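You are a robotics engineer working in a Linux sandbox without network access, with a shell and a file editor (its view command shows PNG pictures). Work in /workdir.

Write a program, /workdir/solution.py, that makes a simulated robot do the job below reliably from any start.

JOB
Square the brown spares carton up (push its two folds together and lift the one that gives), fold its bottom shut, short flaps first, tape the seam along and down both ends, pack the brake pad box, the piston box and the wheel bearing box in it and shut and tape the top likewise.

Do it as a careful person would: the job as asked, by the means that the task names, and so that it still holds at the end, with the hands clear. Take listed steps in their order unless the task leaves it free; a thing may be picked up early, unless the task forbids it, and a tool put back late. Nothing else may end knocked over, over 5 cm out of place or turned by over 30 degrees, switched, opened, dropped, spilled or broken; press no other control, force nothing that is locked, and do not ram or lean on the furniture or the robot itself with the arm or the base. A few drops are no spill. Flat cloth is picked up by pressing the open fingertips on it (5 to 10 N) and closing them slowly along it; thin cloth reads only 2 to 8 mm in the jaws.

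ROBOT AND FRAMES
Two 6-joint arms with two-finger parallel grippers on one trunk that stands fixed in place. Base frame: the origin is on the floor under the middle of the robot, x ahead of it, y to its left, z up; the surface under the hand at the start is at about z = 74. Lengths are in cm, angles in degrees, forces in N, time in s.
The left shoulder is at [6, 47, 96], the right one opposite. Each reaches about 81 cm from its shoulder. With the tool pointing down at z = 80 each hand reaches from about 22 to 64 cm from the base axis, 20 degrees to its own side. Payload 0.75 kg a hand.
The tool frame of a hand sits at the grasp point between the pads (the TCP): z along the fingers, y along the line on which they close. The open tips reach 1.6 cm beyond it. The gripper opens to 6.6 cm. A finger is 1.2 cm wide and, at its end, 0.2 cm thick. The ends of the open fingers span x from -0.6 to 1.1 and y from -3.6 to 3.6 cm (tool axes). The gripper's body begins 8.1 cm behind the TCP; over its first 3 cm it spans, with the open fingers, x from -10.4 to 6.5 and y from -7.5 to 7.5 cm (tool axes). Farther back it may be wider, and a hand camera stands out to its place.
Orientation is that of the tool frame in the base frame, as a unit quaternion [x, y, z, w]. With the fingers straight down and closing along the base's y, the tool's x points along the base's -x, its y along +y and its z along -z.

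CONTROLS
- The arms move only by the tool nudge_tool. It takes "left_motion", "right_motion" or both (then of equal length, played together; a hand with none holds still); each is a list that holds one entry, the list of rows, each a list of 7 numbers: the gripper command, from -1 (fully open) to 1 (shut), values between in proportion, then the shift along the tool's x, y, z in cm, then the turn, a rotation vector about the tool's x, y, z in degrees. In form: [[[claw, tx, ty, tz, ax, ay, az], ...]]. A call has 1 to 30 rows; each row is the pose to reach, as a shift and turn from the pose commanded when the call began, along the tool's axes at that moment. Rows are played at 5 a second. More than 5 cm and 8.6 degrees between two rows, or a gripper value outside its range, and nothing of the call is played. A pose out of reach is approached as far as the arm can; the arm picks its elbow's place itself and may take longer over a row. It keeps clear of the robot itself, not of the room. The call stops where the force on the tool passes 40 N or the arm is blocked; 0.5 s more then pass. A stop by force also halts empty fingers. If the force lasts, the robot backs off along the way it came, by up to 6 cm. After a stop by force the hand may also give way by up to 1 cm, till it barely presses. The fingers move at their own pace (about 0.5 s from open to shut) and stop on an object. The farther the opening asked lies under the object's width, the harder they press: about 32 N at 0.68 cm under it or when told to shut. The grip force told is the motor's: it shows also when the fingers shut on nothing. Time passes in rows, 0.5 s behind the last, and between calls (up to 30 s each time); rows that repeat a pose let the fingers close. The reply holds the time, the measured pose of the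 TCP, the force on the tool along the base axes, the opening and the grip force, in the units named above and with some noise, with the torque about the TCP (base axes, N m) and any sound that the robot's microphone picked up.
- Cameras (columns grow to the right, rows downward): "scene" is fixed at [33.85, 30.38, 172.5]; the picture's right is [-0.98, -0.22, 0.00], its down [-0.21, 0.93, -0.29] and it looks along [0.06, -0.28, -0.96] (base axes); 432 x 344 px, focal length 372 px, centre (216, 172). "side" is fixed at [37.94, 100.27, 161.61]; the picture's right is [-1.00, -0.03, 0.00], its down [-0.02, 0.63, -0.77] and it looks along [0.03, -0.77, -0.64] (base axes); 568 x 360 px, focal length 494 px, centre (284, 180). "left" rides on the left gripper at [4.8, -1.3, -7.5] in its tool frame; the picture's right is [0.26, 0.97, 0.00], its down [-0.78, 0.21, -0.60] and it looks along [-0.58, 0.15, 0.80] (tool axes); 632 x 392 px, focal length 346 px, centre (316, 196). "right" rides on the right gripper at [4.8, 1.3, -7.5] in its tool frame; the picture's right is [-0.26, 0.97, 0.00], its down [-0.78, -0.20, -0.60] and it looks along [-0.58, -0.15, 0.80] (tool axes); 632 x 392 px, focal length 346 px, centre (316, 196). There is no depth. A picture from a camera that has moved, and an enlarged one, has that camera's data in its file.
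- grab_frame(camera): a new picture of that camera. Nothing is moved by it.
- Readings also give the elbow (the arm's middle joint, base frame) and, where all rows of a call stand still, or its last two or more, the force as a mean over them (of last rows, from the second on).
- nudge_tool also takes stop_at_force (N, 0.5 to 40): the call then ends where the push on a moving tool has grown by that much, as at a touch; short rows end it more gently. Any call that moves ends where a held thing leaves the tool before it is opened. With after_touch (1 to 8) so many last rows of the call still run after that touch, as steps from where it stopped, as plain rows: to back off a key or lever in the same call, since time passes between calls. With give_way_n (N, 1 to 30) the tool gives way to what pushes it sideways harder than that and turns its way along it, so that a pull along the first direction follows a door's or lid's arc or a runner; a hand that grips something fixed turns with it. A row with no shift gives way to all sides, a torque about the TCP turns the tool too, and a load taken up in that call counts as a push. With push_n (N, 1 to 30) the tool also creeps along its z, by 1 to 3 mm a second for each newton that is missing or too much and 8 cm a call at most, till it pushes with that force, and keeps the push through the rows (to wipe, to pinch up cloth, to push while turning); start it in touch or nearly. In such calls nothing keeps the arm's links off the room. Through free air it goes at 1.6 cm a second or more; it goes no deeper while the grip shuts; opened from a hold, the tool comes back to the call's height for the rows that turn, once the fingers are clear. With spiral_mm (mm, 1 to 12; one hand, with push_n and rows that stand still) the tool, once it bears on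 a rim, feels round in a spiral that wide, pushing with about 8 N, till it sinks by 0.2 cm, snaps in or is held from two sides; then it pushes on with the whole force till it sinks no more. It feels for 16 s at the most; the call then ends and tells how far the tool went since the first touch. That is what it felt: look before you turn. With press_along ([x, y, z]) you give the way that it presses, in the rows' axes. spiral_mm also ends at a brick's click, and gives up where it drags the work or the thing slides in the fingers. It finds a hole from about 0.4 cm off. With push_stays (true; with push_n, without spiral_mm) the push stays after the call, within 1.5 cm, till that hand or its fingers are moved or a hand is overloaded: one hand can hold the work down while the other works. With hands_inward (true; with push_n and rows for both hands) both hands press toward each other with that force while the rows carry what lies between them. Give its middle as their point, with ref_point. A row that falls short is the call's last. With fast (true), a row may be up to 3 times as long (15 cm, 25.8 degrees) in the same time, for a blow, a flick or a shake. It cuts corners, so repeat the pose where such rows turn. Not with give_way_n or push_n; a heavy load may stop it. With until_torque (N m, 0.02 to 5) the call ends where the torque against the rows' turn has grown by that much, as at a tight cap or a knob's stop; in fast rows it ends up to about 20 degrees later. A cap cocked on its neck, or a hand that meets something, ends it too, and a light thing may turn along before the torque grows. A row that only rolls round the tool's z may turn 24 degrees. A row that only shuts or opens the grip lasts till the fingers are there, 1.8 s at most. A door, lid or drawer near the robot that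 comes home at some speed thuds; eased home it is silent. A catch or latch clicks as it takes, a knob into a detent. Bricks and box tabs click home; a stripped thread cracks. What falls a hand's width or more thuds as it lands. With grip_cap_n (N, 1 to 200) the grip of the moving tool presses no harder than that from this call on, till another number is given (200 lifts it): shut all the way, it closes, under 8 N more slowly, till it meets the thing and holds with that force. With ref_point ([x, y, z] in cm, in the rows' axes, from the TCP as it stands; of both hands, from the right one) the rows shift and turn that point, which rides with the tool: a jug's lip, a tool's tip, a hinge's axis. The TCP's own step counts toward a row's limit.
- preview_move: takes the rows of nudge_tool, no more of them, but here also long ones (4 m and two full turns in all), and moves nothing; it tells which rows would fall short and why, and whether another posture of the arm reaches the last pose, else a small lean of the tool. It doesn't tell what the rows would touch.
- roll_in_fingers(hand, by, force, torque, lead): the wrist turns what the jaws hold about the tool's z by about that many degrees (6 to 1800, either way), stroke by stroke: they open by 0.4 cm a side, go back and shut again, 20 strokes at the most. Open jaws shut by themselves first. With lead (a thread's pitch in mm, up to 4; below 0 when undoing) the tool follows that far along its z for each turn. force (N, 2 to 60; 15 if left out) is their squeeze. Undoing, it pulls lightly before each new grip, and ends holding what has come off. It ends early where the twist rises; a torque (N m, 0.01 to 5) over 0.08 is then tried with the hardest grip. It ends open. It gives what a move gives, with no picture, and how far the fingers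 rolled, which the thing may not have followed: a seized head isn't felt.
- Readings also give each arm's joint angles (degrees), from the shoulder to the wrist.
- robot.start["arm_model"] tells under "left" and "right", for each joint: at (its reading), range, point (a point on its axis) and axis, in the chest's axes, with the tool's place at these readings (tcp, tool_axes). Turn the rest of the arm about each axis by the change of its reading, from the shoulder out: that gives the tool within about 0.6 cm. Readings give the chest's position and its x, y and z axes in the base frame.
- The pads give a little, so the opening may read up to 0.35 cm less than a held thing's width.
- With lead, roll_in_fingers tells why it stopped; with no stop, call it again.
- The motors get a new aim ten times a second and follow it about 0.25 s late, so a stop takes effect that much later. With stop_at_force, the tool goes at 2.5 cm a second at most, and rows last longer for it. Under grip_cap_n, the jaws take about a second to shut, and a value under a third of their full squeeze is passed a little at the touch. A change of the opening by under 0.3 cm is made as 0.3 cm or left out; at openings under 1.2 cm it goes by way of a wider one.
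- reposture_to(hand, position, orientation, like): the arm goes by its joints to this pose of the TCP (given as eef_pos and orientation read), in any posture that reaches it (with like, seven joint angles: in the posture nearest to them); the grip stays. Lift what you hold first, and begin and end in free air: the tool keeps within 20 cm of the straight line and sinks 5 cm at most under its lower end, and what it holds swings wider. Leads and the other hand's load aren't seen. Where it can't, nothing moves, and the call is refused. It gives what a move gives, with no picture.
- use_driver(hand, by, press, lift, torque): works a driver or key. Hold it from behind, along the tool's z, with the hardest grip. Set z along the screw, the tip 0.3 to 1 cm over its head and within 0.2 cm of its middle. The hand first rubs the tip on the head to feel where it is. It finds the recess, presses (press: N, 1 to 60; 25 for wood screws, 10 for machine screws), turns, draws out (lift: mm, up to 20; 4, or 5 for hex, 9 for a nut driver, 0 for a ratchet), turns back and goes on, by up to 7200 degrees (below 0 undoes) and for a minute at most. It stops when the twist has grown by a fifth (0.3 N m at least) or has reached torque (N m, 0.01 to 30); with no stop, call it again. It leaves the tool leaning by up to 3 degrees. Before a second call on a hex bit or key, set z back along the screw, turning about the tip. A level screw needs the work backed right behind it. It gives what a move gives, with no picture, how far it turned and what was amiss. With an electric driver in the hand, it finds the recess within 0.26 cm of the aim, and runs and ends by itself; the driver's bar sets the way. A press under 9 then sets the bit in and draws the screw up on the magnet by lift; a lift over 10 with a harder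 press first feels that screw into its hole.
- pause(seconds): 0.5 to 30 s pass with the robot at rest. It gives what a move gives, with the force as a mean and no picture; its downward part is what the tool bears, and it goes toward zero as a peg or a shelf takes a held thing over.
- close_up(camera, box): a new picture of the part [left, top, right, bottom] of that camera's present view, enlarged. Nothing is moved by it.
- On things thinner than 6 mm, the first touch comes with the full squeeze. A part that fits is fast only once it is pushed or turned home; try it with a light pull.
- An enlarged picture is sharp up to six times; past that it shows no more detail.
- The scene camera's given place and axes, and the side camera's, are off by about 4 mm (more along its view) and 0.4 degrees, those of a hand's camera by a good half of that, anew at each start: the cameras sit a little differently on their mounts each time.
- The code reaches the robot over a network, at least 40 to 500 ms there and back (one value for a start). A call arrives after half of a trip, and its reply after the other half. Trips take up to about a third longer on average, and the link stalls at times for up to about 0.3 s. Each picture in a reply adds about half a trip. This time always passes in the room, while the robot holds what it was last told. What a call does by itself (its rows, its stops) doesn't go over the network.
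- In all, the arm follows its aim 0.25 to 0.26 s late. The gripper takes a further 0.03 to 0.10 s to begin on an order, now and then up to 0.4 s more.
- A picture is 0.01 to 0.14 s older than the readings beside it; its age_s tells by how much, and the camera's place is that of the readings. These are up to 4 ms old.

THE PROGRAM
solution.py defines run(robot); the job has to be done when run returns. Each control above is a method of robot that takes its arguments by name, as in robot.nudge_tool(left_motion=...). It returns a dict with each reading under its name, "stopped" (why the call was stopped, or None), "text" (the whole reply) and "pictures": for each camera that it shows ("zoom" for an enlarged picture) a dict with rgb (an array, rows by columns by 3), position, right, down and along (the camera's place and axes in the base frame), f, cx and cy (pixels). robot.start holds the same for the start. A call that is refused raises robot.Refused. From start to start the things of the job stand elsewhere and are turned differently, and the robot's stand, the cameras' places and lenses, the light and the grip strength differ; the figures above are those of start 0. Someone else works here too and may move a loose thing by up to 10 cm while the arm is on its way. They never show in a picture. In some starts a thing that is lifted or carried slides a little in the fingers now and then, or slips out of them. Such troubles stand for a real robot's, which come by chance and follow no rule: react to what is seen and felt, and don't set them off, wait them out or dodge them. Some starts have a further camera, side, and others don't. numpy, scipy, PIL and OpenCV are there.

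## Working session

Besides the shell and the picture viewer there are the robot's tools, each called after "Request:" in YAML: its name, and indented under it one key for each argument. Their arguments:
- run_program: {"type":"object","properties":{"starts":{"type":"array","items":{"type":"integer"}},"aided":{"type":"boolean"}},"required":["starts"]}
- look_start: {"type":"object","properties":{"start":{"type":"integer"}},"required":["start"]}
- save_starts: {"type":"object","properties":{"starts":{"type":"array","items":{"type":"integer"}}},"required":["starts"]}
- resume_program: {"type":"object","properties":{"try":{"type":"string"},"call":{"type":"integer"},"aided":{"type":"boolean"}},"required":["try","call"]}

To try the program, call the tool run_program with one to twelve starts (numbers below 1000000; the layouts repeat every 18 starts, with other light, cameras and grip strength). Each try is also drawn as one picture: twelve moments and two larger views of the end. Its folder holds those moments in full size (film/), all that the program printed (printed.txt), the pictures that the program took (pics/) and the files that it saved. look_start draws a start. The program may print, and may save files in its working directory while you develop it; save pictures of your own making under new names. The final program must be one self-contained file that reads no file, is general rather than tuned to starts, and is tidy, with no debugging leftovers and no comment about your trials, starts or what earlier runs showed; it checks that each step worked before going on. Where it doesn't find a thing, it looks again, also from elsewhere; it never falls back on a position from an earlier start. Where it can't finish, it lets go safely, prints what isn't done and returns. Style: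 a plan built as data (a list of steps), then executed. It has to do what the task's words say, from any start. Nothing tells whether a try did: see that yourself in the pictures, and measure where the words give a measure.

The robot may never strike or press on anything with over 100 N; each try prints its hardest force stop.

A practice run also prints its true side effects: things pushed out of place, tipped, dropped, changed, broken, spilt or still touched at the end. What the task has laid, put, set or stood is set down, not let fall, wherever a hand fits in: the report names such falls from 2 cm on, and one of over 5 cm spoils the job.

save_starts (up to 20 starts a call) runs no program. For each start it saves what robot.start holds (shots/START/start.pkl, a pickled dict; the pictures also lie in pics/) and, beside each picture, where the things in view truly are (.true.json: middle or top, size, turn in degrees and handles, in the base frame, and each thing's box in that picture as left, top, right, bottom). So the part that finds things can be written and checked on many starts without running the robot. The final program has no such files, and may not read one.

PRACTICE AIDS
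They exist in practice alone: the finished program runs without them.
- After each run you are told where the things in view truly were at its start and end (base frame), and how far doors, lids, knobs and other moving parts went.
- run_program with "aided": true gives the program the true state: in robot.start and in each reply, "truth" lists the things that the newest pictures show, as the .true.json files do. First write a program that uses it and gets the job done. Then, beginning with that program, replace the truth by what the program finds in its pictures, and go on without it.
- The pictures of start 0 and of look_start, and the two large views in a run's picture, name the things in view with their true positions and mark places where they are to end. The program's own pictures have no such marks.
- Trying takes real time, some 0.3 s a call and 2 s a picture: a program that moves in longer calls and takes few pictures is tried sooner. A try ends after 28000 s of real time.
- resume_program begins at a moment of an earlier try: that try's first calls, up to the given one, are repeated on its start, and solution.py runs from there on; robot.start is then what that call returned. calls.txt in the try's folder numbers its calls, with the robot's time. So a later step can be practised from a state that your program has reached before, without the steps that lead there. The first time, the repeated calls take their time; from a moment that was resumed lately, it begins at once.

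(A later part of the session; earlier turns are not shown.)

```bash
cd /workdir && cat src/i_poses.py src/y_plan.py; cat dev/dev6.py
```

```text
# --------------------------------------------------------------------------- poses of the hands at the work
LEAD = vec(0, 0, 1.7)                       # the front corner of leaning fingertips
PAD = vec(0.8, 0, 1.7)                      # where leaning fingertips bear on something level
GRIP, NOSE = vec(1.6, 0, 2.9), vec(24.75, 0, 0)     # where the fingers take the gun, and the edge on which it tilts
PIVOT = 108                                 # the gun's angle in the fingers at work


def on_flat(point, spot, lift=0, force=None):
    """The open fingertips on the flat carton, upright so that they do not slip."""
    return Way(spot.at(*point, 0.7 + lift), leaning(spot.across, 0), OPEN, force, TIP)


def at_folds(front, wall, push=0, gap=0, lift=0):
    """Shut fingertips in the two folds of the lying carton, whose walls stand at that angle to its lower long wall."""
    lean, under = np.interp(wall, [20, 90], [24, 40]), np.interp(wall, [FLAT, 12, 60, 90], [-0.1, -0.35, -0.35, 0])
    return {'left': Way(front.at(-10.6 - 0.2 * sin(wall) - gap, 0, sin(lean) - 0.2 + lift), leaning(front.along, lean),
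                        SHUT, push * front.along - min(push, 1.5) * Z, LEAD),
            'right': Way(front.at(10.6 + 15 * cos(wall) + gap, 0, 15 * sin(wall) + under + lift), leaning(-front.along, 30),
                         SHUT, -push * front.along, LEAD)}


def past_square(hinge, angle, push=3.5):
    """The left fingertips lift the long wall about its hinge while the right ones pin the short wall upright."""
    wall = hinge.along * cos(angle) - Z * sin(angle)
    return {'left': Way(hinge.at(up=0.45) - 21.3 * wall, leaning(hinge.along, 54), SHUT, push * wall, LEAD),
            'right': Way(hinge.at(up=15.15), leaning(-hinge.along, 30), SHUT, -9 * Z, LEAD)}


def between_hands(spot, height, roll=0, gap=0, push=0, lean=86):
    """Both hands with spread fingertips on the carton's short walls, rolled about its length."""
    return {hand: Way(spot.at(-side * (10.9 + gap), 0, height), turn(-spot.along, roll) @ leaning(side * spot.along, lean),
                      claw_for(3.3), side * push * spot.along, TIP) for hand, side in SIDES.items()}


def on_short_flaps(body, flap, angle, reach, lift=0, push=0, roll=0, gap=6.6, wall=90):
    """The open hands on the short flaps: with both fingertips (flap 0), or astride a long flap (-1 front, 1 back).
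    The tips meet a steep flap end on, where they do not slip."""
    ways = {}
    for hand, side in SIDES.items():
        inward = about_z(wall - 90) @ body.along * side
        normal, outward = Z * sin(angle) - inward * cos(angle), inward * sin(angle) + Z * cos(angle)
        R = leaning(inward, np.clip(96 - angle, 55, 88))
        outer = flap * np.sign(R[:, 1] @ body.across)
        ways[hand] = Way(body.at(-side * 10.67, flap * 2.48, 4.7) + reach * outward + (0.3 + lift) * normal,
                         R @ about_z(outer * roll), claw_for(gap), -push * normal, vec(0.6, -outer * (gap / 2 + 0.1), 1.7))
    return ways


def on_long_flap(body, flap, along, reach, angle, lift=0, push=0):
    """A point on the outside of a long flap, and a push there."""
    inward = -flap * body.across
    normal, outward = Z * sin(angle) - inward * cos(angle), inward * sin(angle) + Z * cos(angle)
    return body.at(along, flap * 7.68, 5.05) + reach * outward + (0.25 + lift) * normal, -push * normal


def holding(body, along=0.3, across=1.3, lift=0, push=15):
    """The shut left fingers, camera up, lying across the seam from the front."""
    skew, lean = (np.interp(across, [-6.2, -1], ends) for ends in ([32, 18], [42, 63]))
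    R = leaning(body.along * sin(skew) + body.across * cos(skew), lean) @ about_z(180)
    return Way(body.at(along, across, 5.3 + lift), R, SHUT, -push * Z, LEAD)


def on_gun(spot, grip, tilt, lean, lift=0):
    """The hand at that point of the gun while the gun stands on its nose, tilted up by that angle."""
    return Way(spot.at(*NOSE + about_y(tilt) @ (grip - NOSE) + lift * Z), leaning(spot.along, lean))


def with_roller(hold, body, along, up, slant, push=(0, 0), across=0):
    """The gun's roller at a place measured from the seam's middle, the handle ahead by the slant.
    Allows for the give of the grip, and of the wrist, which sets the roller aside."""
    force = push[0] * body.along + push[1] * Z
    u, v = -Z * cos(slant) - body.along * sin(slant), Z * sin(slant) - body.along * cos(slant)
    R = np.column_stack([u, v, cross(u, v)]) @ hold.axes.T
    roller, middle = hold.points(ROLLER), hold.points(GUN_MIDDLE)
    moment = (cross(R @ roller, -force) + cross(R @ middle, -9.81 * GUN_MASS * Z)) @ cross(u, v) / 100
    give = turn(hold.axes[:, 2], np.sign(moment) * np.interp(abs(moment), [0, 0.5, 0.9, 1.3, 2.5], [0, 1.8, 5.5, 7, 8]))
    across += np.interp(push[0], [-5, 0], [-0.4, 0.7])
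    return Way(body.at(along, across, 5.25 + up), R @ give.T, SHUT, force, give @ roller)


def on_box(spot, lean, ahead, height, tilt=0):
    """Ways to a box along the open fingers, and up with it. A tilt to the side reaches farther."""
    R, p = turn(spot.along, tilt) @ leaning(spot.along, lean), spot.at(ahead, 0, height + 2 * abs(sin(tilt)))
    return [Way(p - 7 * R[:, 2], R, OPEN), Way(p, R), Way(p + 6 * Z, R)]

# --------------------------------------------------------------------------- the plan
Step = namedtuple('Step', 'words action')
PLAN = [Step('calibrate the arms', Job.calibrate),
        Step('find the things', Job.survey),
        Step('square the carton up', Job.square),
        Step('stand it bottom up', Job.stand_up),
        Step('fold its bottom shut', Job.fold),
        Step('tape its bottom', Job.tape),
        Step('turn it over', Job.turn_over),
        *[Step(f'pack the {name}', partial(Job.pack, name=name)) for name in BOXES],
        Step('fold its top shut', Job.fold),
        Step('tape its top', Job.tape),
        Step('take the hands away', Job.withdraw)]
TRIES = 4


def carry_out(job, step):
    """Tells whether the step worked; after a trouble the hands let go safely and try anew."""
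    for _ in range(TRIES):
        try:
            step.action(job)
            return True
        except (Trouble, job.robot.Refused) as trouble:
            print(f'Trouble at "{step.words}": {trouble}')
            with suppress(Trouble, job.robot.Refused):
                job.recover()
    return False
# ---------------------------------------------------------------- dev helpers
import pickle, os, sys, time, traceback
from PIL import Image
np.set_printoptions(precision=2, suppress=True, linewidth=160)
_LOG = open('log.txt', 'w'); _print = print
def print(*a): _LOG.write(' '.join(str(x) for x in a) + '\n'); _LOG.flush()
def fm(v, n=1): return '(' + ' '.join(f'{x:.{n}f}' for x in np.ravel(v)).replace('-0 ', '0 ') + ')'
FROM = None; MARKS = True; UNTIL = 99; KEEP = True
class Dev(Job):
    def __init__(s, robot):
        s.truth = {}; s.hist = {}; s.mem = {}; s.nview = 0; s.tag = ''; s.vlog = []; s.stepno = 0
        if FROM: robot.start['pictures'] = pickle.load(open('/workdir/shots/0/start.pkl', 'rb'))['pictures']
        super().__init__(robot)
        if FROM:
            t = robot.start['clock']; import glob; hist = min((pickle.load(open(f, 'rb')) for f in glob.glob(f'/workdir/runs/{FROM}*/state.pkl')), key=lambda h: min(abs(x - t) for x in h))
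            k = min(hist, key=lambda x: abs(x - t)); tr = s.truth; fresh = s.things; s.__dict__.update(pickle.loads(hist[k])); s.truth.update(tr)
            for n, th in s.things.items():
                th.__class__ = type(fresh[n]); th.colours = fresh[n].colours
                if n == CARTON and isinstance(th.form.wall, str): th.form = Form(th.form.stance, 90, *{'open': (0, 0, 0), 'front in': (85, 28, 0), 'folded': (85, 28, 28), 'pressed': (85, 51, 51), 'shut': (85, 90, 90)}[th.form.wall])
            s.hist = {a: v for a, v in hist.items() if a <= k}; print('resumed', t, k); s.take(robot.start)
    def note(s, r):
        for t in r.get('truth', []) or []: s.truth[t['name'].replace('brown spares carton', 'C').replace('red tape', 'tape')] = dict(t, seen=getattr(s,'reply',r)['clock'])
        ex = [f'{k}={r[k]}' for k in r if 'cx and cy' not in k and not k.startswith(('stops so', 'left_', 'right_', 'chest', 'left joints', 'right joints')) and k not in ('stopped', 'text', 'clock', 'truth', 'pictures', 'arm_model', 'taken')]
        if r.get('stopped'): ex.append('STOPPED ' + str(r['stopped']))
        if ex: print('   >>', r.get('clock'), ex)
    def take(s, r):
        s.note(r); return super().take(r)
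    def save(s):
        s.hist[s.reply['clock']] = pickle.dumps({k: v for k, v in s.__dict__.items() if k not in ('robot', 'reply', 'hist', 'vlog', 'last_fit')})
    def dump(s):
        pickle.dump(s.hist, open('state.pkl', 'wb'))
        for d in s.vlog:
            for k in ('tints', 'features'): d['view'].__dict__.pop(k, 0)
        if KEEP: pickle.dump((s.arms, s.vlog, s.bare), open('views.pkl', 'wb'))
    def snap(s, hand):
        robot = s.robot
        class Tap:
            def grab_frame(_, **k): r = robot.grab_frame(**k); s.note(r); return r
        s.robot = Tap()
        try: v = super().snap(hand)
        finally: s.robot = robot
        f = sys._getframe(1); names = []
        while f and len(names) < 6: names.append(f.f_code.co_name); f = f.f_back
        s.tag = next((n for n in names if n in ('calibrate', 'survey', 'locate', 'confirm', 'see_hold', 'end_views')), '')
        s.nview += 1; s.vlog.append(dict(n=s.nview, tag=s.tag, t=s.reply['clock'], view=v, truth=dict(s.truth), blocks=dict(s.blocks), hold=s.arms[hand].hold, things={n: (t.spot, t.form) for n, t in s.things.items()}))
        if s.tag != 'calibrate': Image.fromarray(v.rgb).save(f'v{s.nview:03d}{s.tag[:4]}{hand[0]}.jpg', quality=85)
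        return v
    def pic(s, cam, name=None, box=None):
        r = s.robot.grab_frame(camera=cam) if box is None else s.robot.close_up(camera=cam, box=[int(b) for b in box]); s.note(r)
        p = r['pictures'][cam if box is None else 'zoom']
        if name: Image.fromarray(p['rgb']).save(name + '.png')
        return p
    def zoom(s, cam, Xp, half, name=None):
        p = s.mem.get(cam)
        if p is None: p = s.mem[cam] = {k: (v.shape if k == 'rgb' else v) for k, v in s.pic(cam).items()}
        d = np.asarray(Xp) - p['position']; z = d @ p['along']; u = p['cx'] + p['f'] * (d @ p['right']) / z; v = p['cy'] + p['f'] * (d @ p['down']) / z
        H, W = p['rgb'][:2]; r = half * p['f'] / z; rw = r * W / H
        try: return s.pic(cam, name, [max(0, u - rw), max(0, v - r), min(W, u + rw), min(H, v + r)])
        except s.robot.Refused: return s.pic(cam, name)
    def true_pose(s, name):
        T = s.truth
        if name == CARTON:
            if 'C' in T and 'C back wall' in T: return (vec(*T['C']['centre']) + T['C back wall']['centre']) / 2, T['C']['yaw']
        elif name in T: return vec(*(T[name]['handles'][0] if name == GUN else T[name]['centre'])), T[name]['yaw']
    def flaps(s):
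        T = s.truth; o = 'W' + fm([T['C ' + k]['now'] for k in ('left wall', 'right wall') if 'C ' + k in T][:1], 0)
        for e in ('bottom', 'top'): o += ' ' + e[0] + fm([T.get(f'C {k} {e} flap', {'now': np.nan})['now'] for k in ('left', 'right', 'front', 'back')], 0)
        return o if 'C' in T else ''
    def convinces(s, thing, form, fits):
        ok = super().convinces(thing, form, fits); f = fits[form]; tp = s.true_pose(thing.name)
        e = '' if tp is None else 'err' + fm([*(f.values[:2] - tp[0][:2]), wrap(f.values[2] - tp[1], 180)], 2)
        rest = sorted((g.best - f.best, k) for k, g in fits.items() if k != form)[-1:]
        print(f"  [{s.reply['clock']:.0f}] v{s.nview} {'ok ' if ok else 'NO '}{thing.name[:6]} {fm(form[1:], 0) if thing.name == CARTON else '' if form == thing.form else form} {fm(f.values)} {e} mis {f.misfit:.3f} firm {f.firmness((.6, .6, 4)):.0f}",
              *[f'next {fm(k[1:], 0)} {d:.0f} {s.flaps()}' for d, k in rest if thing.name == CARTON])
        return ok
    def judge(s, thing, wrong, seen):
        tp = s.true_pose(thing.name); e = '' if tp is None else 'err' + fm([*(thing.spot.middle - tp[0])[:2], wrap(heading(thing.spot.along) - tp[1], 180)], 2)
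        print(f"  [{s.reply['clock']:.0f}] v{s.nview} confirm {thing.name[:6]} {wrong}/{seen} {e}"); super().judge(thing, wrong, seen)
    def see_hold(s, hand):
        try: return super().see_hold(hand)
        finally:
            a = s.arms[hand]; f = s.__dict__.get('last_fit'); p, R = a.pose; n = a.hold.thing.name; o = ''
            if n in s.truth:
                t = s.truth[n]; own = vec(0, 0, 2.9) if n == GUN else vec(0, 0, a.hold.thing.form[2] / 2); tp = s.true_pose(n)[0]
                o = 'err' + fm(a.hold.points(own) - R.T @ (tp - p))
                if n == GUN: d = R.T @ (vec(*t['centre']) - tp); o += f' piv {a.hold.pivot:.1f} true {heading((-d[0], d[2])):.1f}'
            if f: print(f"  [{s.reply['clock']:.0f}] v{s.nview} hold {n[:6]} {fm(f.values)} mis {f.misfit:.3f} w {s.width(hand)} {o}")
    def locate(s, thing, more=()):
        v = super().locate(thing, more)
        if not any(a.hold or a.force.any() for a in s.arms.values()): s.save()
        return v
    def rule_out(s, views, **angles):
        c = s.carton; sc = s.scores(c, views)
        a, b = (merit(sc, [cover(v, c.spot.holds(c.shape_of(f))) for v in views]) for f in (c.form, c.form._replace(**angles)))
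        print('  rule out', angles, round(a - b)); return super().rule_out(views, **angles)
    def shut_flaps(s): super().shut_flaps(); s.pic('scene'); s.state('shut', 'l')
    def tape_shows(s):
        r = super().tape_shows(); print('  tape', r, fm([min(s.last_shares[a:b]) for a, b in ((0, 11), (11, 16), (16, 27), (27, 32))], 2)); return r
    def state(s, tag='', hands=''):
        o = f'  [{s.reply["clock"]:.1f}] {tag} '; tp = s.true_pose(CARTON)
        if tp: o += f"C{fm(tp[0])} y{tp[1]:.0f} " + s.flaps()
        for h in hands:
            h = {'l': 'left', 'r': 'right'}[h]; a = s.arms[h]; p, R = a.pose_of(a.aim); m = a.point(a.at)
            o += f" |{h[0]} e{fm(m - p - R @ a.at)} F{fm(s.reply.get(h + '_mean force', s.reply[h + '_contact_force']), 0)}"
        print(o.replace('-0)', '0)'))
    def mark(s, tag):
        a = s.arms['right']; r = a.point(a.at); o = ''
        if MARKS:
            s.n = getattr(s, 'n', 0) + 1; s.zoom('scene', r if a.hold else s.carton.spot.at(up=6), 16 if a.hold else 20, f'm{s.n:02d}{tag}')
            if GUN in s.truth and a.hold:
                t = s.truth[GUN]; H = vec(*t['handles'][0]); d = unit(t['centre'] - H); w = unit(cross(d, a.pose[1][:, 1])); u = turn(w, -10.25) @ d
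                c, y = s.true_pose(CARTON); b = spot_at(*c[:2], -90 + wrap(y + 90, 180), c[2] + 5.25)
                o = 'roller' + fm((H + 23.75 * u - 3.55 * cross(w, u) - b.middle) @ b.axes) + ' slant %.0f' % math.degrees(math.atan2(-u @ b.along, -u[2]))
        s.state(tag + ' ' + o, 'lr')
def main(b):
    while b.stepno < min(len(PLAN), UNTIL):
        step = PLAN[b.stepno]; b.save(); print(f"== {b.stepno} [{b.reply['clock']:.1f}] {step.words}")
        if not carry_out(b, step): print('GAVE UP'); break
        b.stepno += 1
    b.save(); _print('reached step', b.stepno, 'of', len(PLAN))
def run(robot):
    import types; m = types.ModuleType(__name__); m.__dict__.update(globals()); sys.modules[__name__] = m
    b = Dev(robot); t = time.time()
    try: main(b)
    except Trouble as e: print('TROUBLE', e, traceback.format_exc()[-500:])
    except Exception as e: print('CRASH', traceback.format_exc()[-1500:])
    print('real', round(time.time() - t), 'clock', b.reply['clock']); b.dump()
```

```bash
cd /workdir && ls -lt --time-style=full-iso runs/115_start6 | head -8; ls -lt --time-style=full-iso runs/115_start10 | head -8; cat runs/115_start6/printed.txt; tail -8 runs/115_start6/log.txt | cut -c1-300; grep -n '>> 279' runs/115_start6/log.txt | cut -c1-500; free -g; nproc
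```

```text
total 11452
drwxr-xr-x 2 agent agent    4096 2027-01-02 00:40:56.270441183 +0000 film
-rw-r--r-- 1 agent agent   14152 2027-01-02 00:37:14.498431830 +0000 log.txt
-rw-r--r-- 1 agent agent   30574 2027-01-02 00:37:12.941098133 +0000 v138see_r.jpg
drwxr-xr-x 2 agent agent   12288 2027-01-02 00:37:12.784136640 +0000 pics
-rw-r--r-- 1 agent agent   30508 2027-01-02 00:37:05.874431466 +0000 v137see_r.jpg
-rw-r--r-- 1 agent agent   29455 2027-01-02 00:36:57.053852139 +0000 v136see_r.jpg
-rw-r--r-- 1 agent agent   27130 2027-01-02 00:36:37.636882801 +0000 v135confr.jpg
total 152232
drwxr-xr-x 2 agent agent      4096 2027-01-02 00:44:47.226450925 +0000 film
-rw-r--r-- 1 agent agent 141799894 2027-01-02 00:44:15.050449568 +0000 views.pkl
-rw-r--r-- 1 agent agent    548818 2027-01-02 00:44:14.922449562 +0000 state.pkl
-rw-r--r-- 1 agent agent     13306 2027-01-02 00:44:14.918449562 +0000 log.txt
-rw-r--r-- 1 agent agent        22 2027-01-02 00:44:14.918449562 +0000 printed.txt
-rw-r--r-- 1 agent agent     38876 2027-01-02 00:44:05.323854801 +0000 v114locar.jpg
drwxr-xr-x 2 agent agent     12288 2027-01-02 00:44:05.274449155 +0000 pics
  [1310] v134 ok carton (90 85 90 90) (39.7 -15.8 -99.0) err(-0.35 0.20 1.00) mis 0.006 firm 1584 next (90 85 28 90) -177 W(90) b(90 90 90 90) t(90 90 90 90)
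  rule out {'back': 28} 2242
  rule out {'back': 51} 776
  [1310.2] shut C(40.0 -16.0 79.2) y-100 W(90) b(90 90 90 90) t(90 90 90 90) |l e(-0.8 -0.5 -0.3) F(-7 11 25)
  [1318] v135 confirm tape g 706/36673 err(-0.24 0.25 -0.86)
  [1327] v136 hold tape g (-0.6 0.7 -12.1 -0.6) mis 0.125 w 2.17 err(-0.2 0.1 0.4) piv 82.9 true 82.5
  [1330] v137 hold tape g (-0.5 -0.2 -0.3 -0.9) mis 0.085 w 2.17 err(-0.3 0.2 0.1) piv 100.6 true 99.4
  [1333] v138 hold tape g (0.0 0.3 -1.8 -0.7) mis 0.136 w 2.17 err(-0.2 0.2 0.3) piv 106.2 true 107.1
24:   >> 279.5 ['stopped in row 21 (right hand)=the arm was blocked (hand on something outside); the commanded pose is now the measured one', 'STOPPED stopped in row 21 (right hand): the arm was blocked (hand on something outside); the commanded pose is now the measured one']
               total        used        free      shared  buff/cache   available
Mem:               3           0           3           0           0           3
Swap:              0           0           0
2
```

View /workdir/runs/115_start6/film.png

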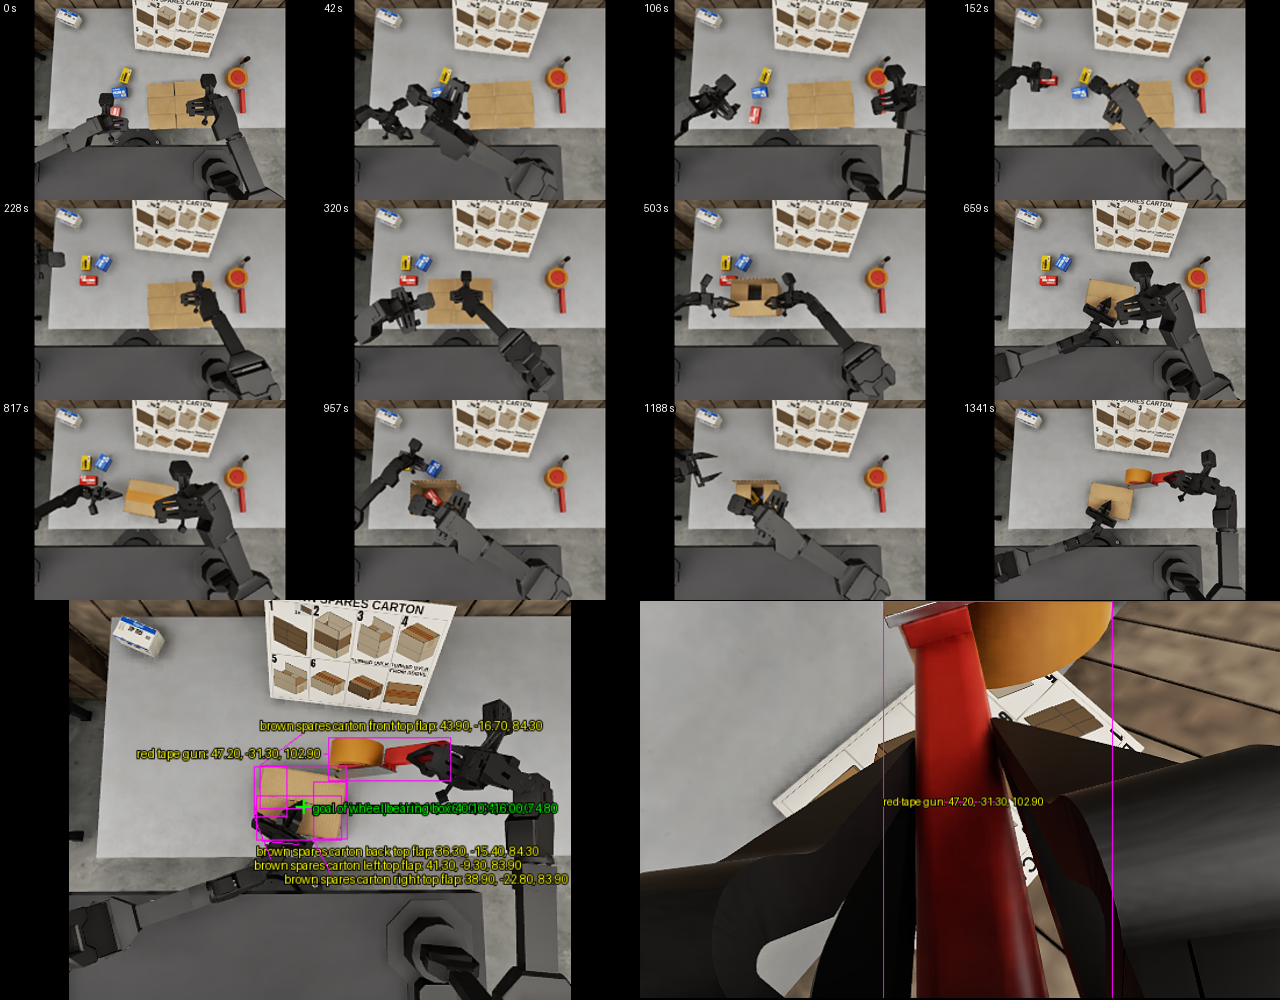

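```bash
cd /workdir && cat cal/load.py; sed -n 1,200p src/e_fit.py; cat src/g_things.py
```

```text
import pickle,time,glob,sys,types,builtins
for f in sorted(glob.glob('/workdir/src/[a-y]_*.py')): exec(compile(open(f).read(),f.split('/')[-1],'exec'))
from PIL import Image
np.set_printoptions(precision=2, suppress=True, linewidth=170)
def fm(v, n=1): return '(' + ' '.join(f'{x:.{n}f}' for x in np.ravel(v)) + ')'
G=globals()
class U(pickle.Unpickler):
    def find_class(s,m,n): return G[n] if n in G and 'run_path' in m else super().find_class(m,n)
class Fake:
    Refused=KeyError
    def __init__(s,k=0): s.start=pickle.load(open(f'/workdir/shots/{k}/start.pkl','rb'))
W=Job(Fake())
def load(run):
    run=glob.glob(f'/workdir/runs/{run}*')[0] if '_start' not in run else '/workdir/runs/'+run
    arms,vlog,bare=U(open(f'{run}/views.pkl','rb')).load(); W.bare=bare
    for d in vlog: d['view'].locate()
    return {d['n']:d for d in vlog}
def at(d):
    W.blocks=dict(d['blocks'])
    for n,(s,f) in d['things'].items(): 
        if n==CARTON and isinstance(f.wall,str): f=Form(f.stance, 90, *{'open': (0, 0, 0), 'shorts in':(51,0,0),'front in': (85, 28, 0), 'folded': (85, 28, 28), 'pressed': (85, 51, 51), 'shut': (85, 90, 90)}[f.wall])
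        W.things[n].spot,W.things[n].form=s,f
    return d['view']
def outline(view,hulls,img=None,col=(0,255,0)):
    img=view.rgb.copy() if img is None else img; m=cover(view,hulls)
    cv2.drawContours(img,cv2.findContours(m,cv2.RETR_LIST,cv2.CHAIN_APPROX_NONE)[0],-1,col,1); return img
def grey(score): return np.uint8(127*(1+score[...,None]*np.ones(3)))
def sheet(ims,cols,scale=1):
    ims=[cv2.resize(i,None,fx=scale,fy=scale,interpolation=cv2.INTER_AREA) for i in ims]; ims+=[0*ims[0]]*(-len(ims)%cols)
    Image.fromarray(np.vstack([np.hstack(ims[i:i+cols]) for i in range(0,len(ims),cols)])).save('/workdir/tmp/a.png')
def show(L,items,cols=4,scale=0.5):
    ims=[]
    for n,name in items:
        v=at(L[n]); t=W.things[name]; h=L[n]['hold']
        hulls=[v.tool[0]+h.points(x)@v.tool[1].T for x in t.shape] if h else t.spot.holds(t.shape) if t.spot else []
        ims+=[outline(v,hulls),outline(v,hulls,grey(W.scores(t,[v],hulls)[0]))]
    sheet(ims,cols,scale)

# --------------------------------------------------------------------------- fitting shapes to pictures
# Hue, its tolerance, and the least strength of colour with which a pixel counts.
COLOURS = {'card': (3, 11, 0.07), 'tape': (1, 10, 0.2), 'red': (-26, 13, 0.06), 'yellow': (21, 8, 0.1), 'blue': (186, 22, 0.07)}
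PLAY = cv2.getStructuringElement(cv2.MORPH_ELLIPSE, (35, 35))   # how far an outline may be off, in pixels


def cover(view, hulls):
    """The pixels that the convex hulls cover."""
    mask = np.zeros(view.rgb.shape[:2], np.uint8)
    for hull in hulls:
        points = np.clip(view.pixels(hull), -2000, 2000)
        cv2.fillConvexPoly(mask, cv2.convexHull(np.int32(np.round(16 * points))), 1, shift=4)
    return mask


def likeness(view, colours):
    """For each pixel from 1, has one of the colours, over 0, cannot tell, to -1, has not."""
    hue, strength, light = view.tints
    score = np.full(hue.shape, -1, np.float32)
    for colour in colours:
        middle, spread, least = COLOURS[colour]
        fits = np.abs(wrap(hue - middle)) < spread + 0.3 / (strength + 0.01)
        level = np.maximum(least, 0.45 * cv2.dilate(np.float32(strength * fits * (light > 0.2)), np.ones((5, 5))))
        score = np.maximum(score, np.where(fits, np.clip((strength / level - 1) * 2.5, -1, 1), -1))
    return np.float32(score * np.clip((light - 0.1) / 0.1, 0, 1))


def filled(score):
    """The scores with each patch of colour filled out to its convex outline, over print and labels."""
    joined = cv2.morphologyEx(np.uint8(score > 0.5), cv2.MORPH_OPEN, np.ones((2, 2)))
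    for outline in cv2.findContours(cv2.dilate(joined, np.ones((3, 3))), cv2.RETR_EXTERNAL, cv2.CHAIN_APPROX_SIMPLE)[0]:
        inside = cv2.fillConvexPoly(np.zeros_like(joined), cv2.convexHull(outline), 1)
        score[cv2.erode(inside, np.ones((5, 5))) > 0] = 1
    return score


def patches(score):
    """The middles of the largest patches of a colour."""
    _, _, stats, middles = cv2.connectedComponentsWithStats(np.uint8(score > 0.5))
    return [middles[k] for k in 1 + np.argsort(-stats[1:, cv2.CC_STAT_AREA])[:3] if stats[k, cv2.CC_STAT_AREA] > 200]


def merit(scores, masks):
    return sum(cv2.sumElems(cv2.copyTo(score, mask))[0] for score, mask in zip(scores, masks))


class Fit:
    """The values with which the masks of a shape, one for each picture of scores, cover its colour best."""

    def __init__(self, scores, masks, guess, steps):
        self.scores, self.masks, self.values = scores, masks, vec(*guess)
        for size in (4, 1, 0.3):
            simplex = self.values + size * np.vstack([np.zeros(len(steps)), np.diag(steps)])
            self.values = minimize(lambda values: -self.merit(values), self.values, method='Nelder-Mead',
                                   options={'initial_simplex': simplex, 'xatol': 0.1 * size, 'fatol': 1e9, 'maxfev': 250}).x
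        self.best = self.merit(self.values)

    def merit(self, values):
        return merit(self.scores, self.masks(*values))

    @cached_property
    def misfit(self):
        """The share of the pixels near the outline that speak against it."""
        wrong = told = 1.0
        for score, mask in zip(self.scores, self.masks(*self.values)):
            inside = cv2.morphologyEx(mask, cv2.MORPH_CLOSE, np.ones((5, 5)))
            near, far = (cv2.morphologyEx(inside, cv2.MORPH_GRADIENT, np.ones((n, n))) > 0 for n in (5, 17))
            agreed = (score * (2.0 * inside - 1))[far & ~near]
            wrong, told = wrong - agreed[agreed < 0].sum(), told + np.abs(agreed).sum()
        return wrong / told

    def firmness(self, changes):
        """The least number of pixels that speak against changing any one value by that much."""
        return min(self.best - self.merit(self.values + way * change) for change in np.diag(changes) for way in (-1, 1))

# --------------------------------------------------------------------------- the things of the job
CARTON, GUN, BRAKE, PISTON, BEARING = 'carton', 'tape gun', 'brake pad box', 'piston box', 'wheel bearing box'
BOXES = {BRAKE: ('red', (9, 5, 3)), PISTON: ('blue', (7.5, 5.4, 5.2)), BEARING: ('yellow', (8, 4.6, 2.8))}
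LYING, BOTTOM_UP, UPRIGHT = 'lying', 'bottom up', 'upright'
MIDDLES = {BOTTOM_UP: 12.55, UPRIGHT: 5.35}         # height of the middle of the standing carton's walls
FLAT, SQUARE = 2, 68                                # the angle between the walls: of the flat carton, and the least that will do
CREASED, PRESSED = 28, 51                           # to where a flap springs back, from creasing and from lying flat

# The gun lies on its side plate. Its axes run from the handle to the roller, to the side of the roll, and up.
GUN_MASS, GUN_MIDDLE, ROLLER = 0.4, vec(11, 1.5, 2.9), vec(23.75, -3.55, 2.9)
HANDLE = [CORNERS * (6.5, 1, 1.6) + (0.5, 0, 2.9), CORNERS * (0.75, 1, 0.85) + (6.25, 0, 1.15)]
PLATE = vec(*[(u, v, w) for u, v in ((5.5, -1.3), (5.5, 4), (20, 4), (22, -2.7)) for w in (0, 0.3)])
ROLL = [vec(*[(u, v, w) for u, v in outline for w in (0.5, 5.3)]) for outline in
        ([(13 + 5 * cos(a), 2.95 + 5 * sin(a)) for a in range(0, 360, 15)], [(16.6, 6.4), (23, -4.2)])]

# The carton's stance, the angle between its walls, and the angles by which its upper flaps are folded in.
Form = namedtuple('Form', 'stance wall shorts front back', defaults=(90, 0, 0, 0))


class Thing:
    """Something of the job, as it was last seen. Its form is what may differ about its shape, a list of convex hulls."""
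    directions = range(-180, 180, 20)

    def __init__(self, name, colours, form):
        self.name, self.colours, self.form, self.spot = name, colours, form, None
        self.fresh = False                  # whether it was left alone since it was seen

    @property
    def shape(self):
        return self.shape_of(self.form)


class Carton(Thing):
    directions = range(-160, -10, 20)

    @staticmethod
    @lru_cache(None)
    def shape_of(form):
        slant = 7.5 * vec(cos(form.wall), sin(form.wall), 0)
        folds = [-10.5 * X - slant, 10.5 * X - slant, 10.5 * X + slant, -10.5 * X + slant]
        walls, flaps = [], []
        for k, (angle, half) in enumerate(((form.front, 5.05), (form.shorts, 4.7), (form.back, 5.05), (form.shorts, 4.7))):
            start, end = folds[k], folds[(k + 1) % 4]
            along = unit(end - start)
            out, foot = cross(along, Z), 5.35 if form.stance == UPRIGHT else half + 7.5
            walls.append(vec(*[fold + up * Z + face * out for fold in (start, end) for up in (-foot, half) for face in (0, 0.35)]))
            flap, normal = Z * cos(angle) - out * sin(angle), Z * sin(angle) + out * cos(angle)
            flaps.append(vec(*[edge + 0.17 * out + half * Z + reach * flap + face * normal
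                               for edge in (start + 0.1 * along, end - 0.1 * along) for reach in (0, 7.5) for face in (-0.17, 0.17)]))
        if form.stance == LYING:
            return [hull[:, [0, 2, 1]] + (0.35 + slant[1]) * Z for hull in walls + flaps]
        return [hull + MIDDLES[form.stance] * Z for hull in [np.vstack(walls), *flaps]]

    @staticmethod
    def variants(form):
        if form.stance == LYING:
            return [form._replace(wall=wall) for wall in (FLAT, 7, 13, 22, 32, 44, 56, 68, 80, 90)]
        changes = [dict.fromkeys(flaps, angle) for flaps in (['front'], ['back'], ['front', 'back']) for angle in (0, CREASED, PRESSED)]
        changes += [{'shorts': angle} for angle in (0, PRESSED, 85)]
        changes += [{'wall': wall} for wall in (45, 60, 72, 82, 90, 100) if form.stance == BOTTOM_UP and not form.shorts]
        return [form._replace(**change) for change in changes]


class Gun(Thing):
    balls = vec(*[(u, 0, 2.9, 1.9) for u in (-4.5, -1.5, 1.5, 4.5)], (8, 0, 1.4, 2.6), (17, -1, 1.4, 2.6), (20, -2, 1.4, 2.2),
                *[(13 + 2.6 * cos(a), 2.95 + 2.6 * sin(a), 2.9, 3.2) for a in range(0, 360, 60)],
                *[(23, -3, w, 1.7) for w in (1.3, 2.9, 4.5)])

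    def shape_of(self, form):
        return HANDLE + ROLL

    def variants(self, form):
        return []


class Box(Thing):
    """Its form is its length, width and height as it stands: on its bottom, its side or its end."""
    directions = range(0, 180, 30)

    @property
    def balls(self):
        length, width, height = self.form
        return vec(*[(u * length, 0, height / 2, math.hypot(width, height) / 2) for u in (-0.3, 0, 0.3)])

    def shape_of(self, form):
        return [(CORNERS + Z) * form / 2]

    def variants(self, form):
        length, width, height = BOXES[self.name][1]
        return [(length, width, height), (width, height, length)] + [(length, height, width)] * (width - height > 0.5)


class Hold(namedtuple('Hold', 'thing origin axes')):
    """How a thing sits in the fingers: its own origin and axes in the tool's."""

    def points(self, own):
        return self.origin + own @ self.axes.T

    def moved(self, x, z, swing):
        return Hold(self.thing, vec(x, 0, z) + about_y(swing) @ self.origin, about_y(swing) @ self.axes)

    @property
    def pivot(self):
        """The angle by which the thing hangs from the fingers."""
        return heading((-self.axes[0, 0], self.axes[2, 0]))

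    @cached_property
    def balls(self):
        return np.c_[self.points(self.thing.balls[:, :3]), self.thing.balls[:, 3]]


def blocks_round(spot, hulls):
    return [Block(spot.at(*(hull.max(0) + hull.min(0)) / 2), spot.axes, np.ptp(hull, axis=0) / 2) for hull in hulls]
```

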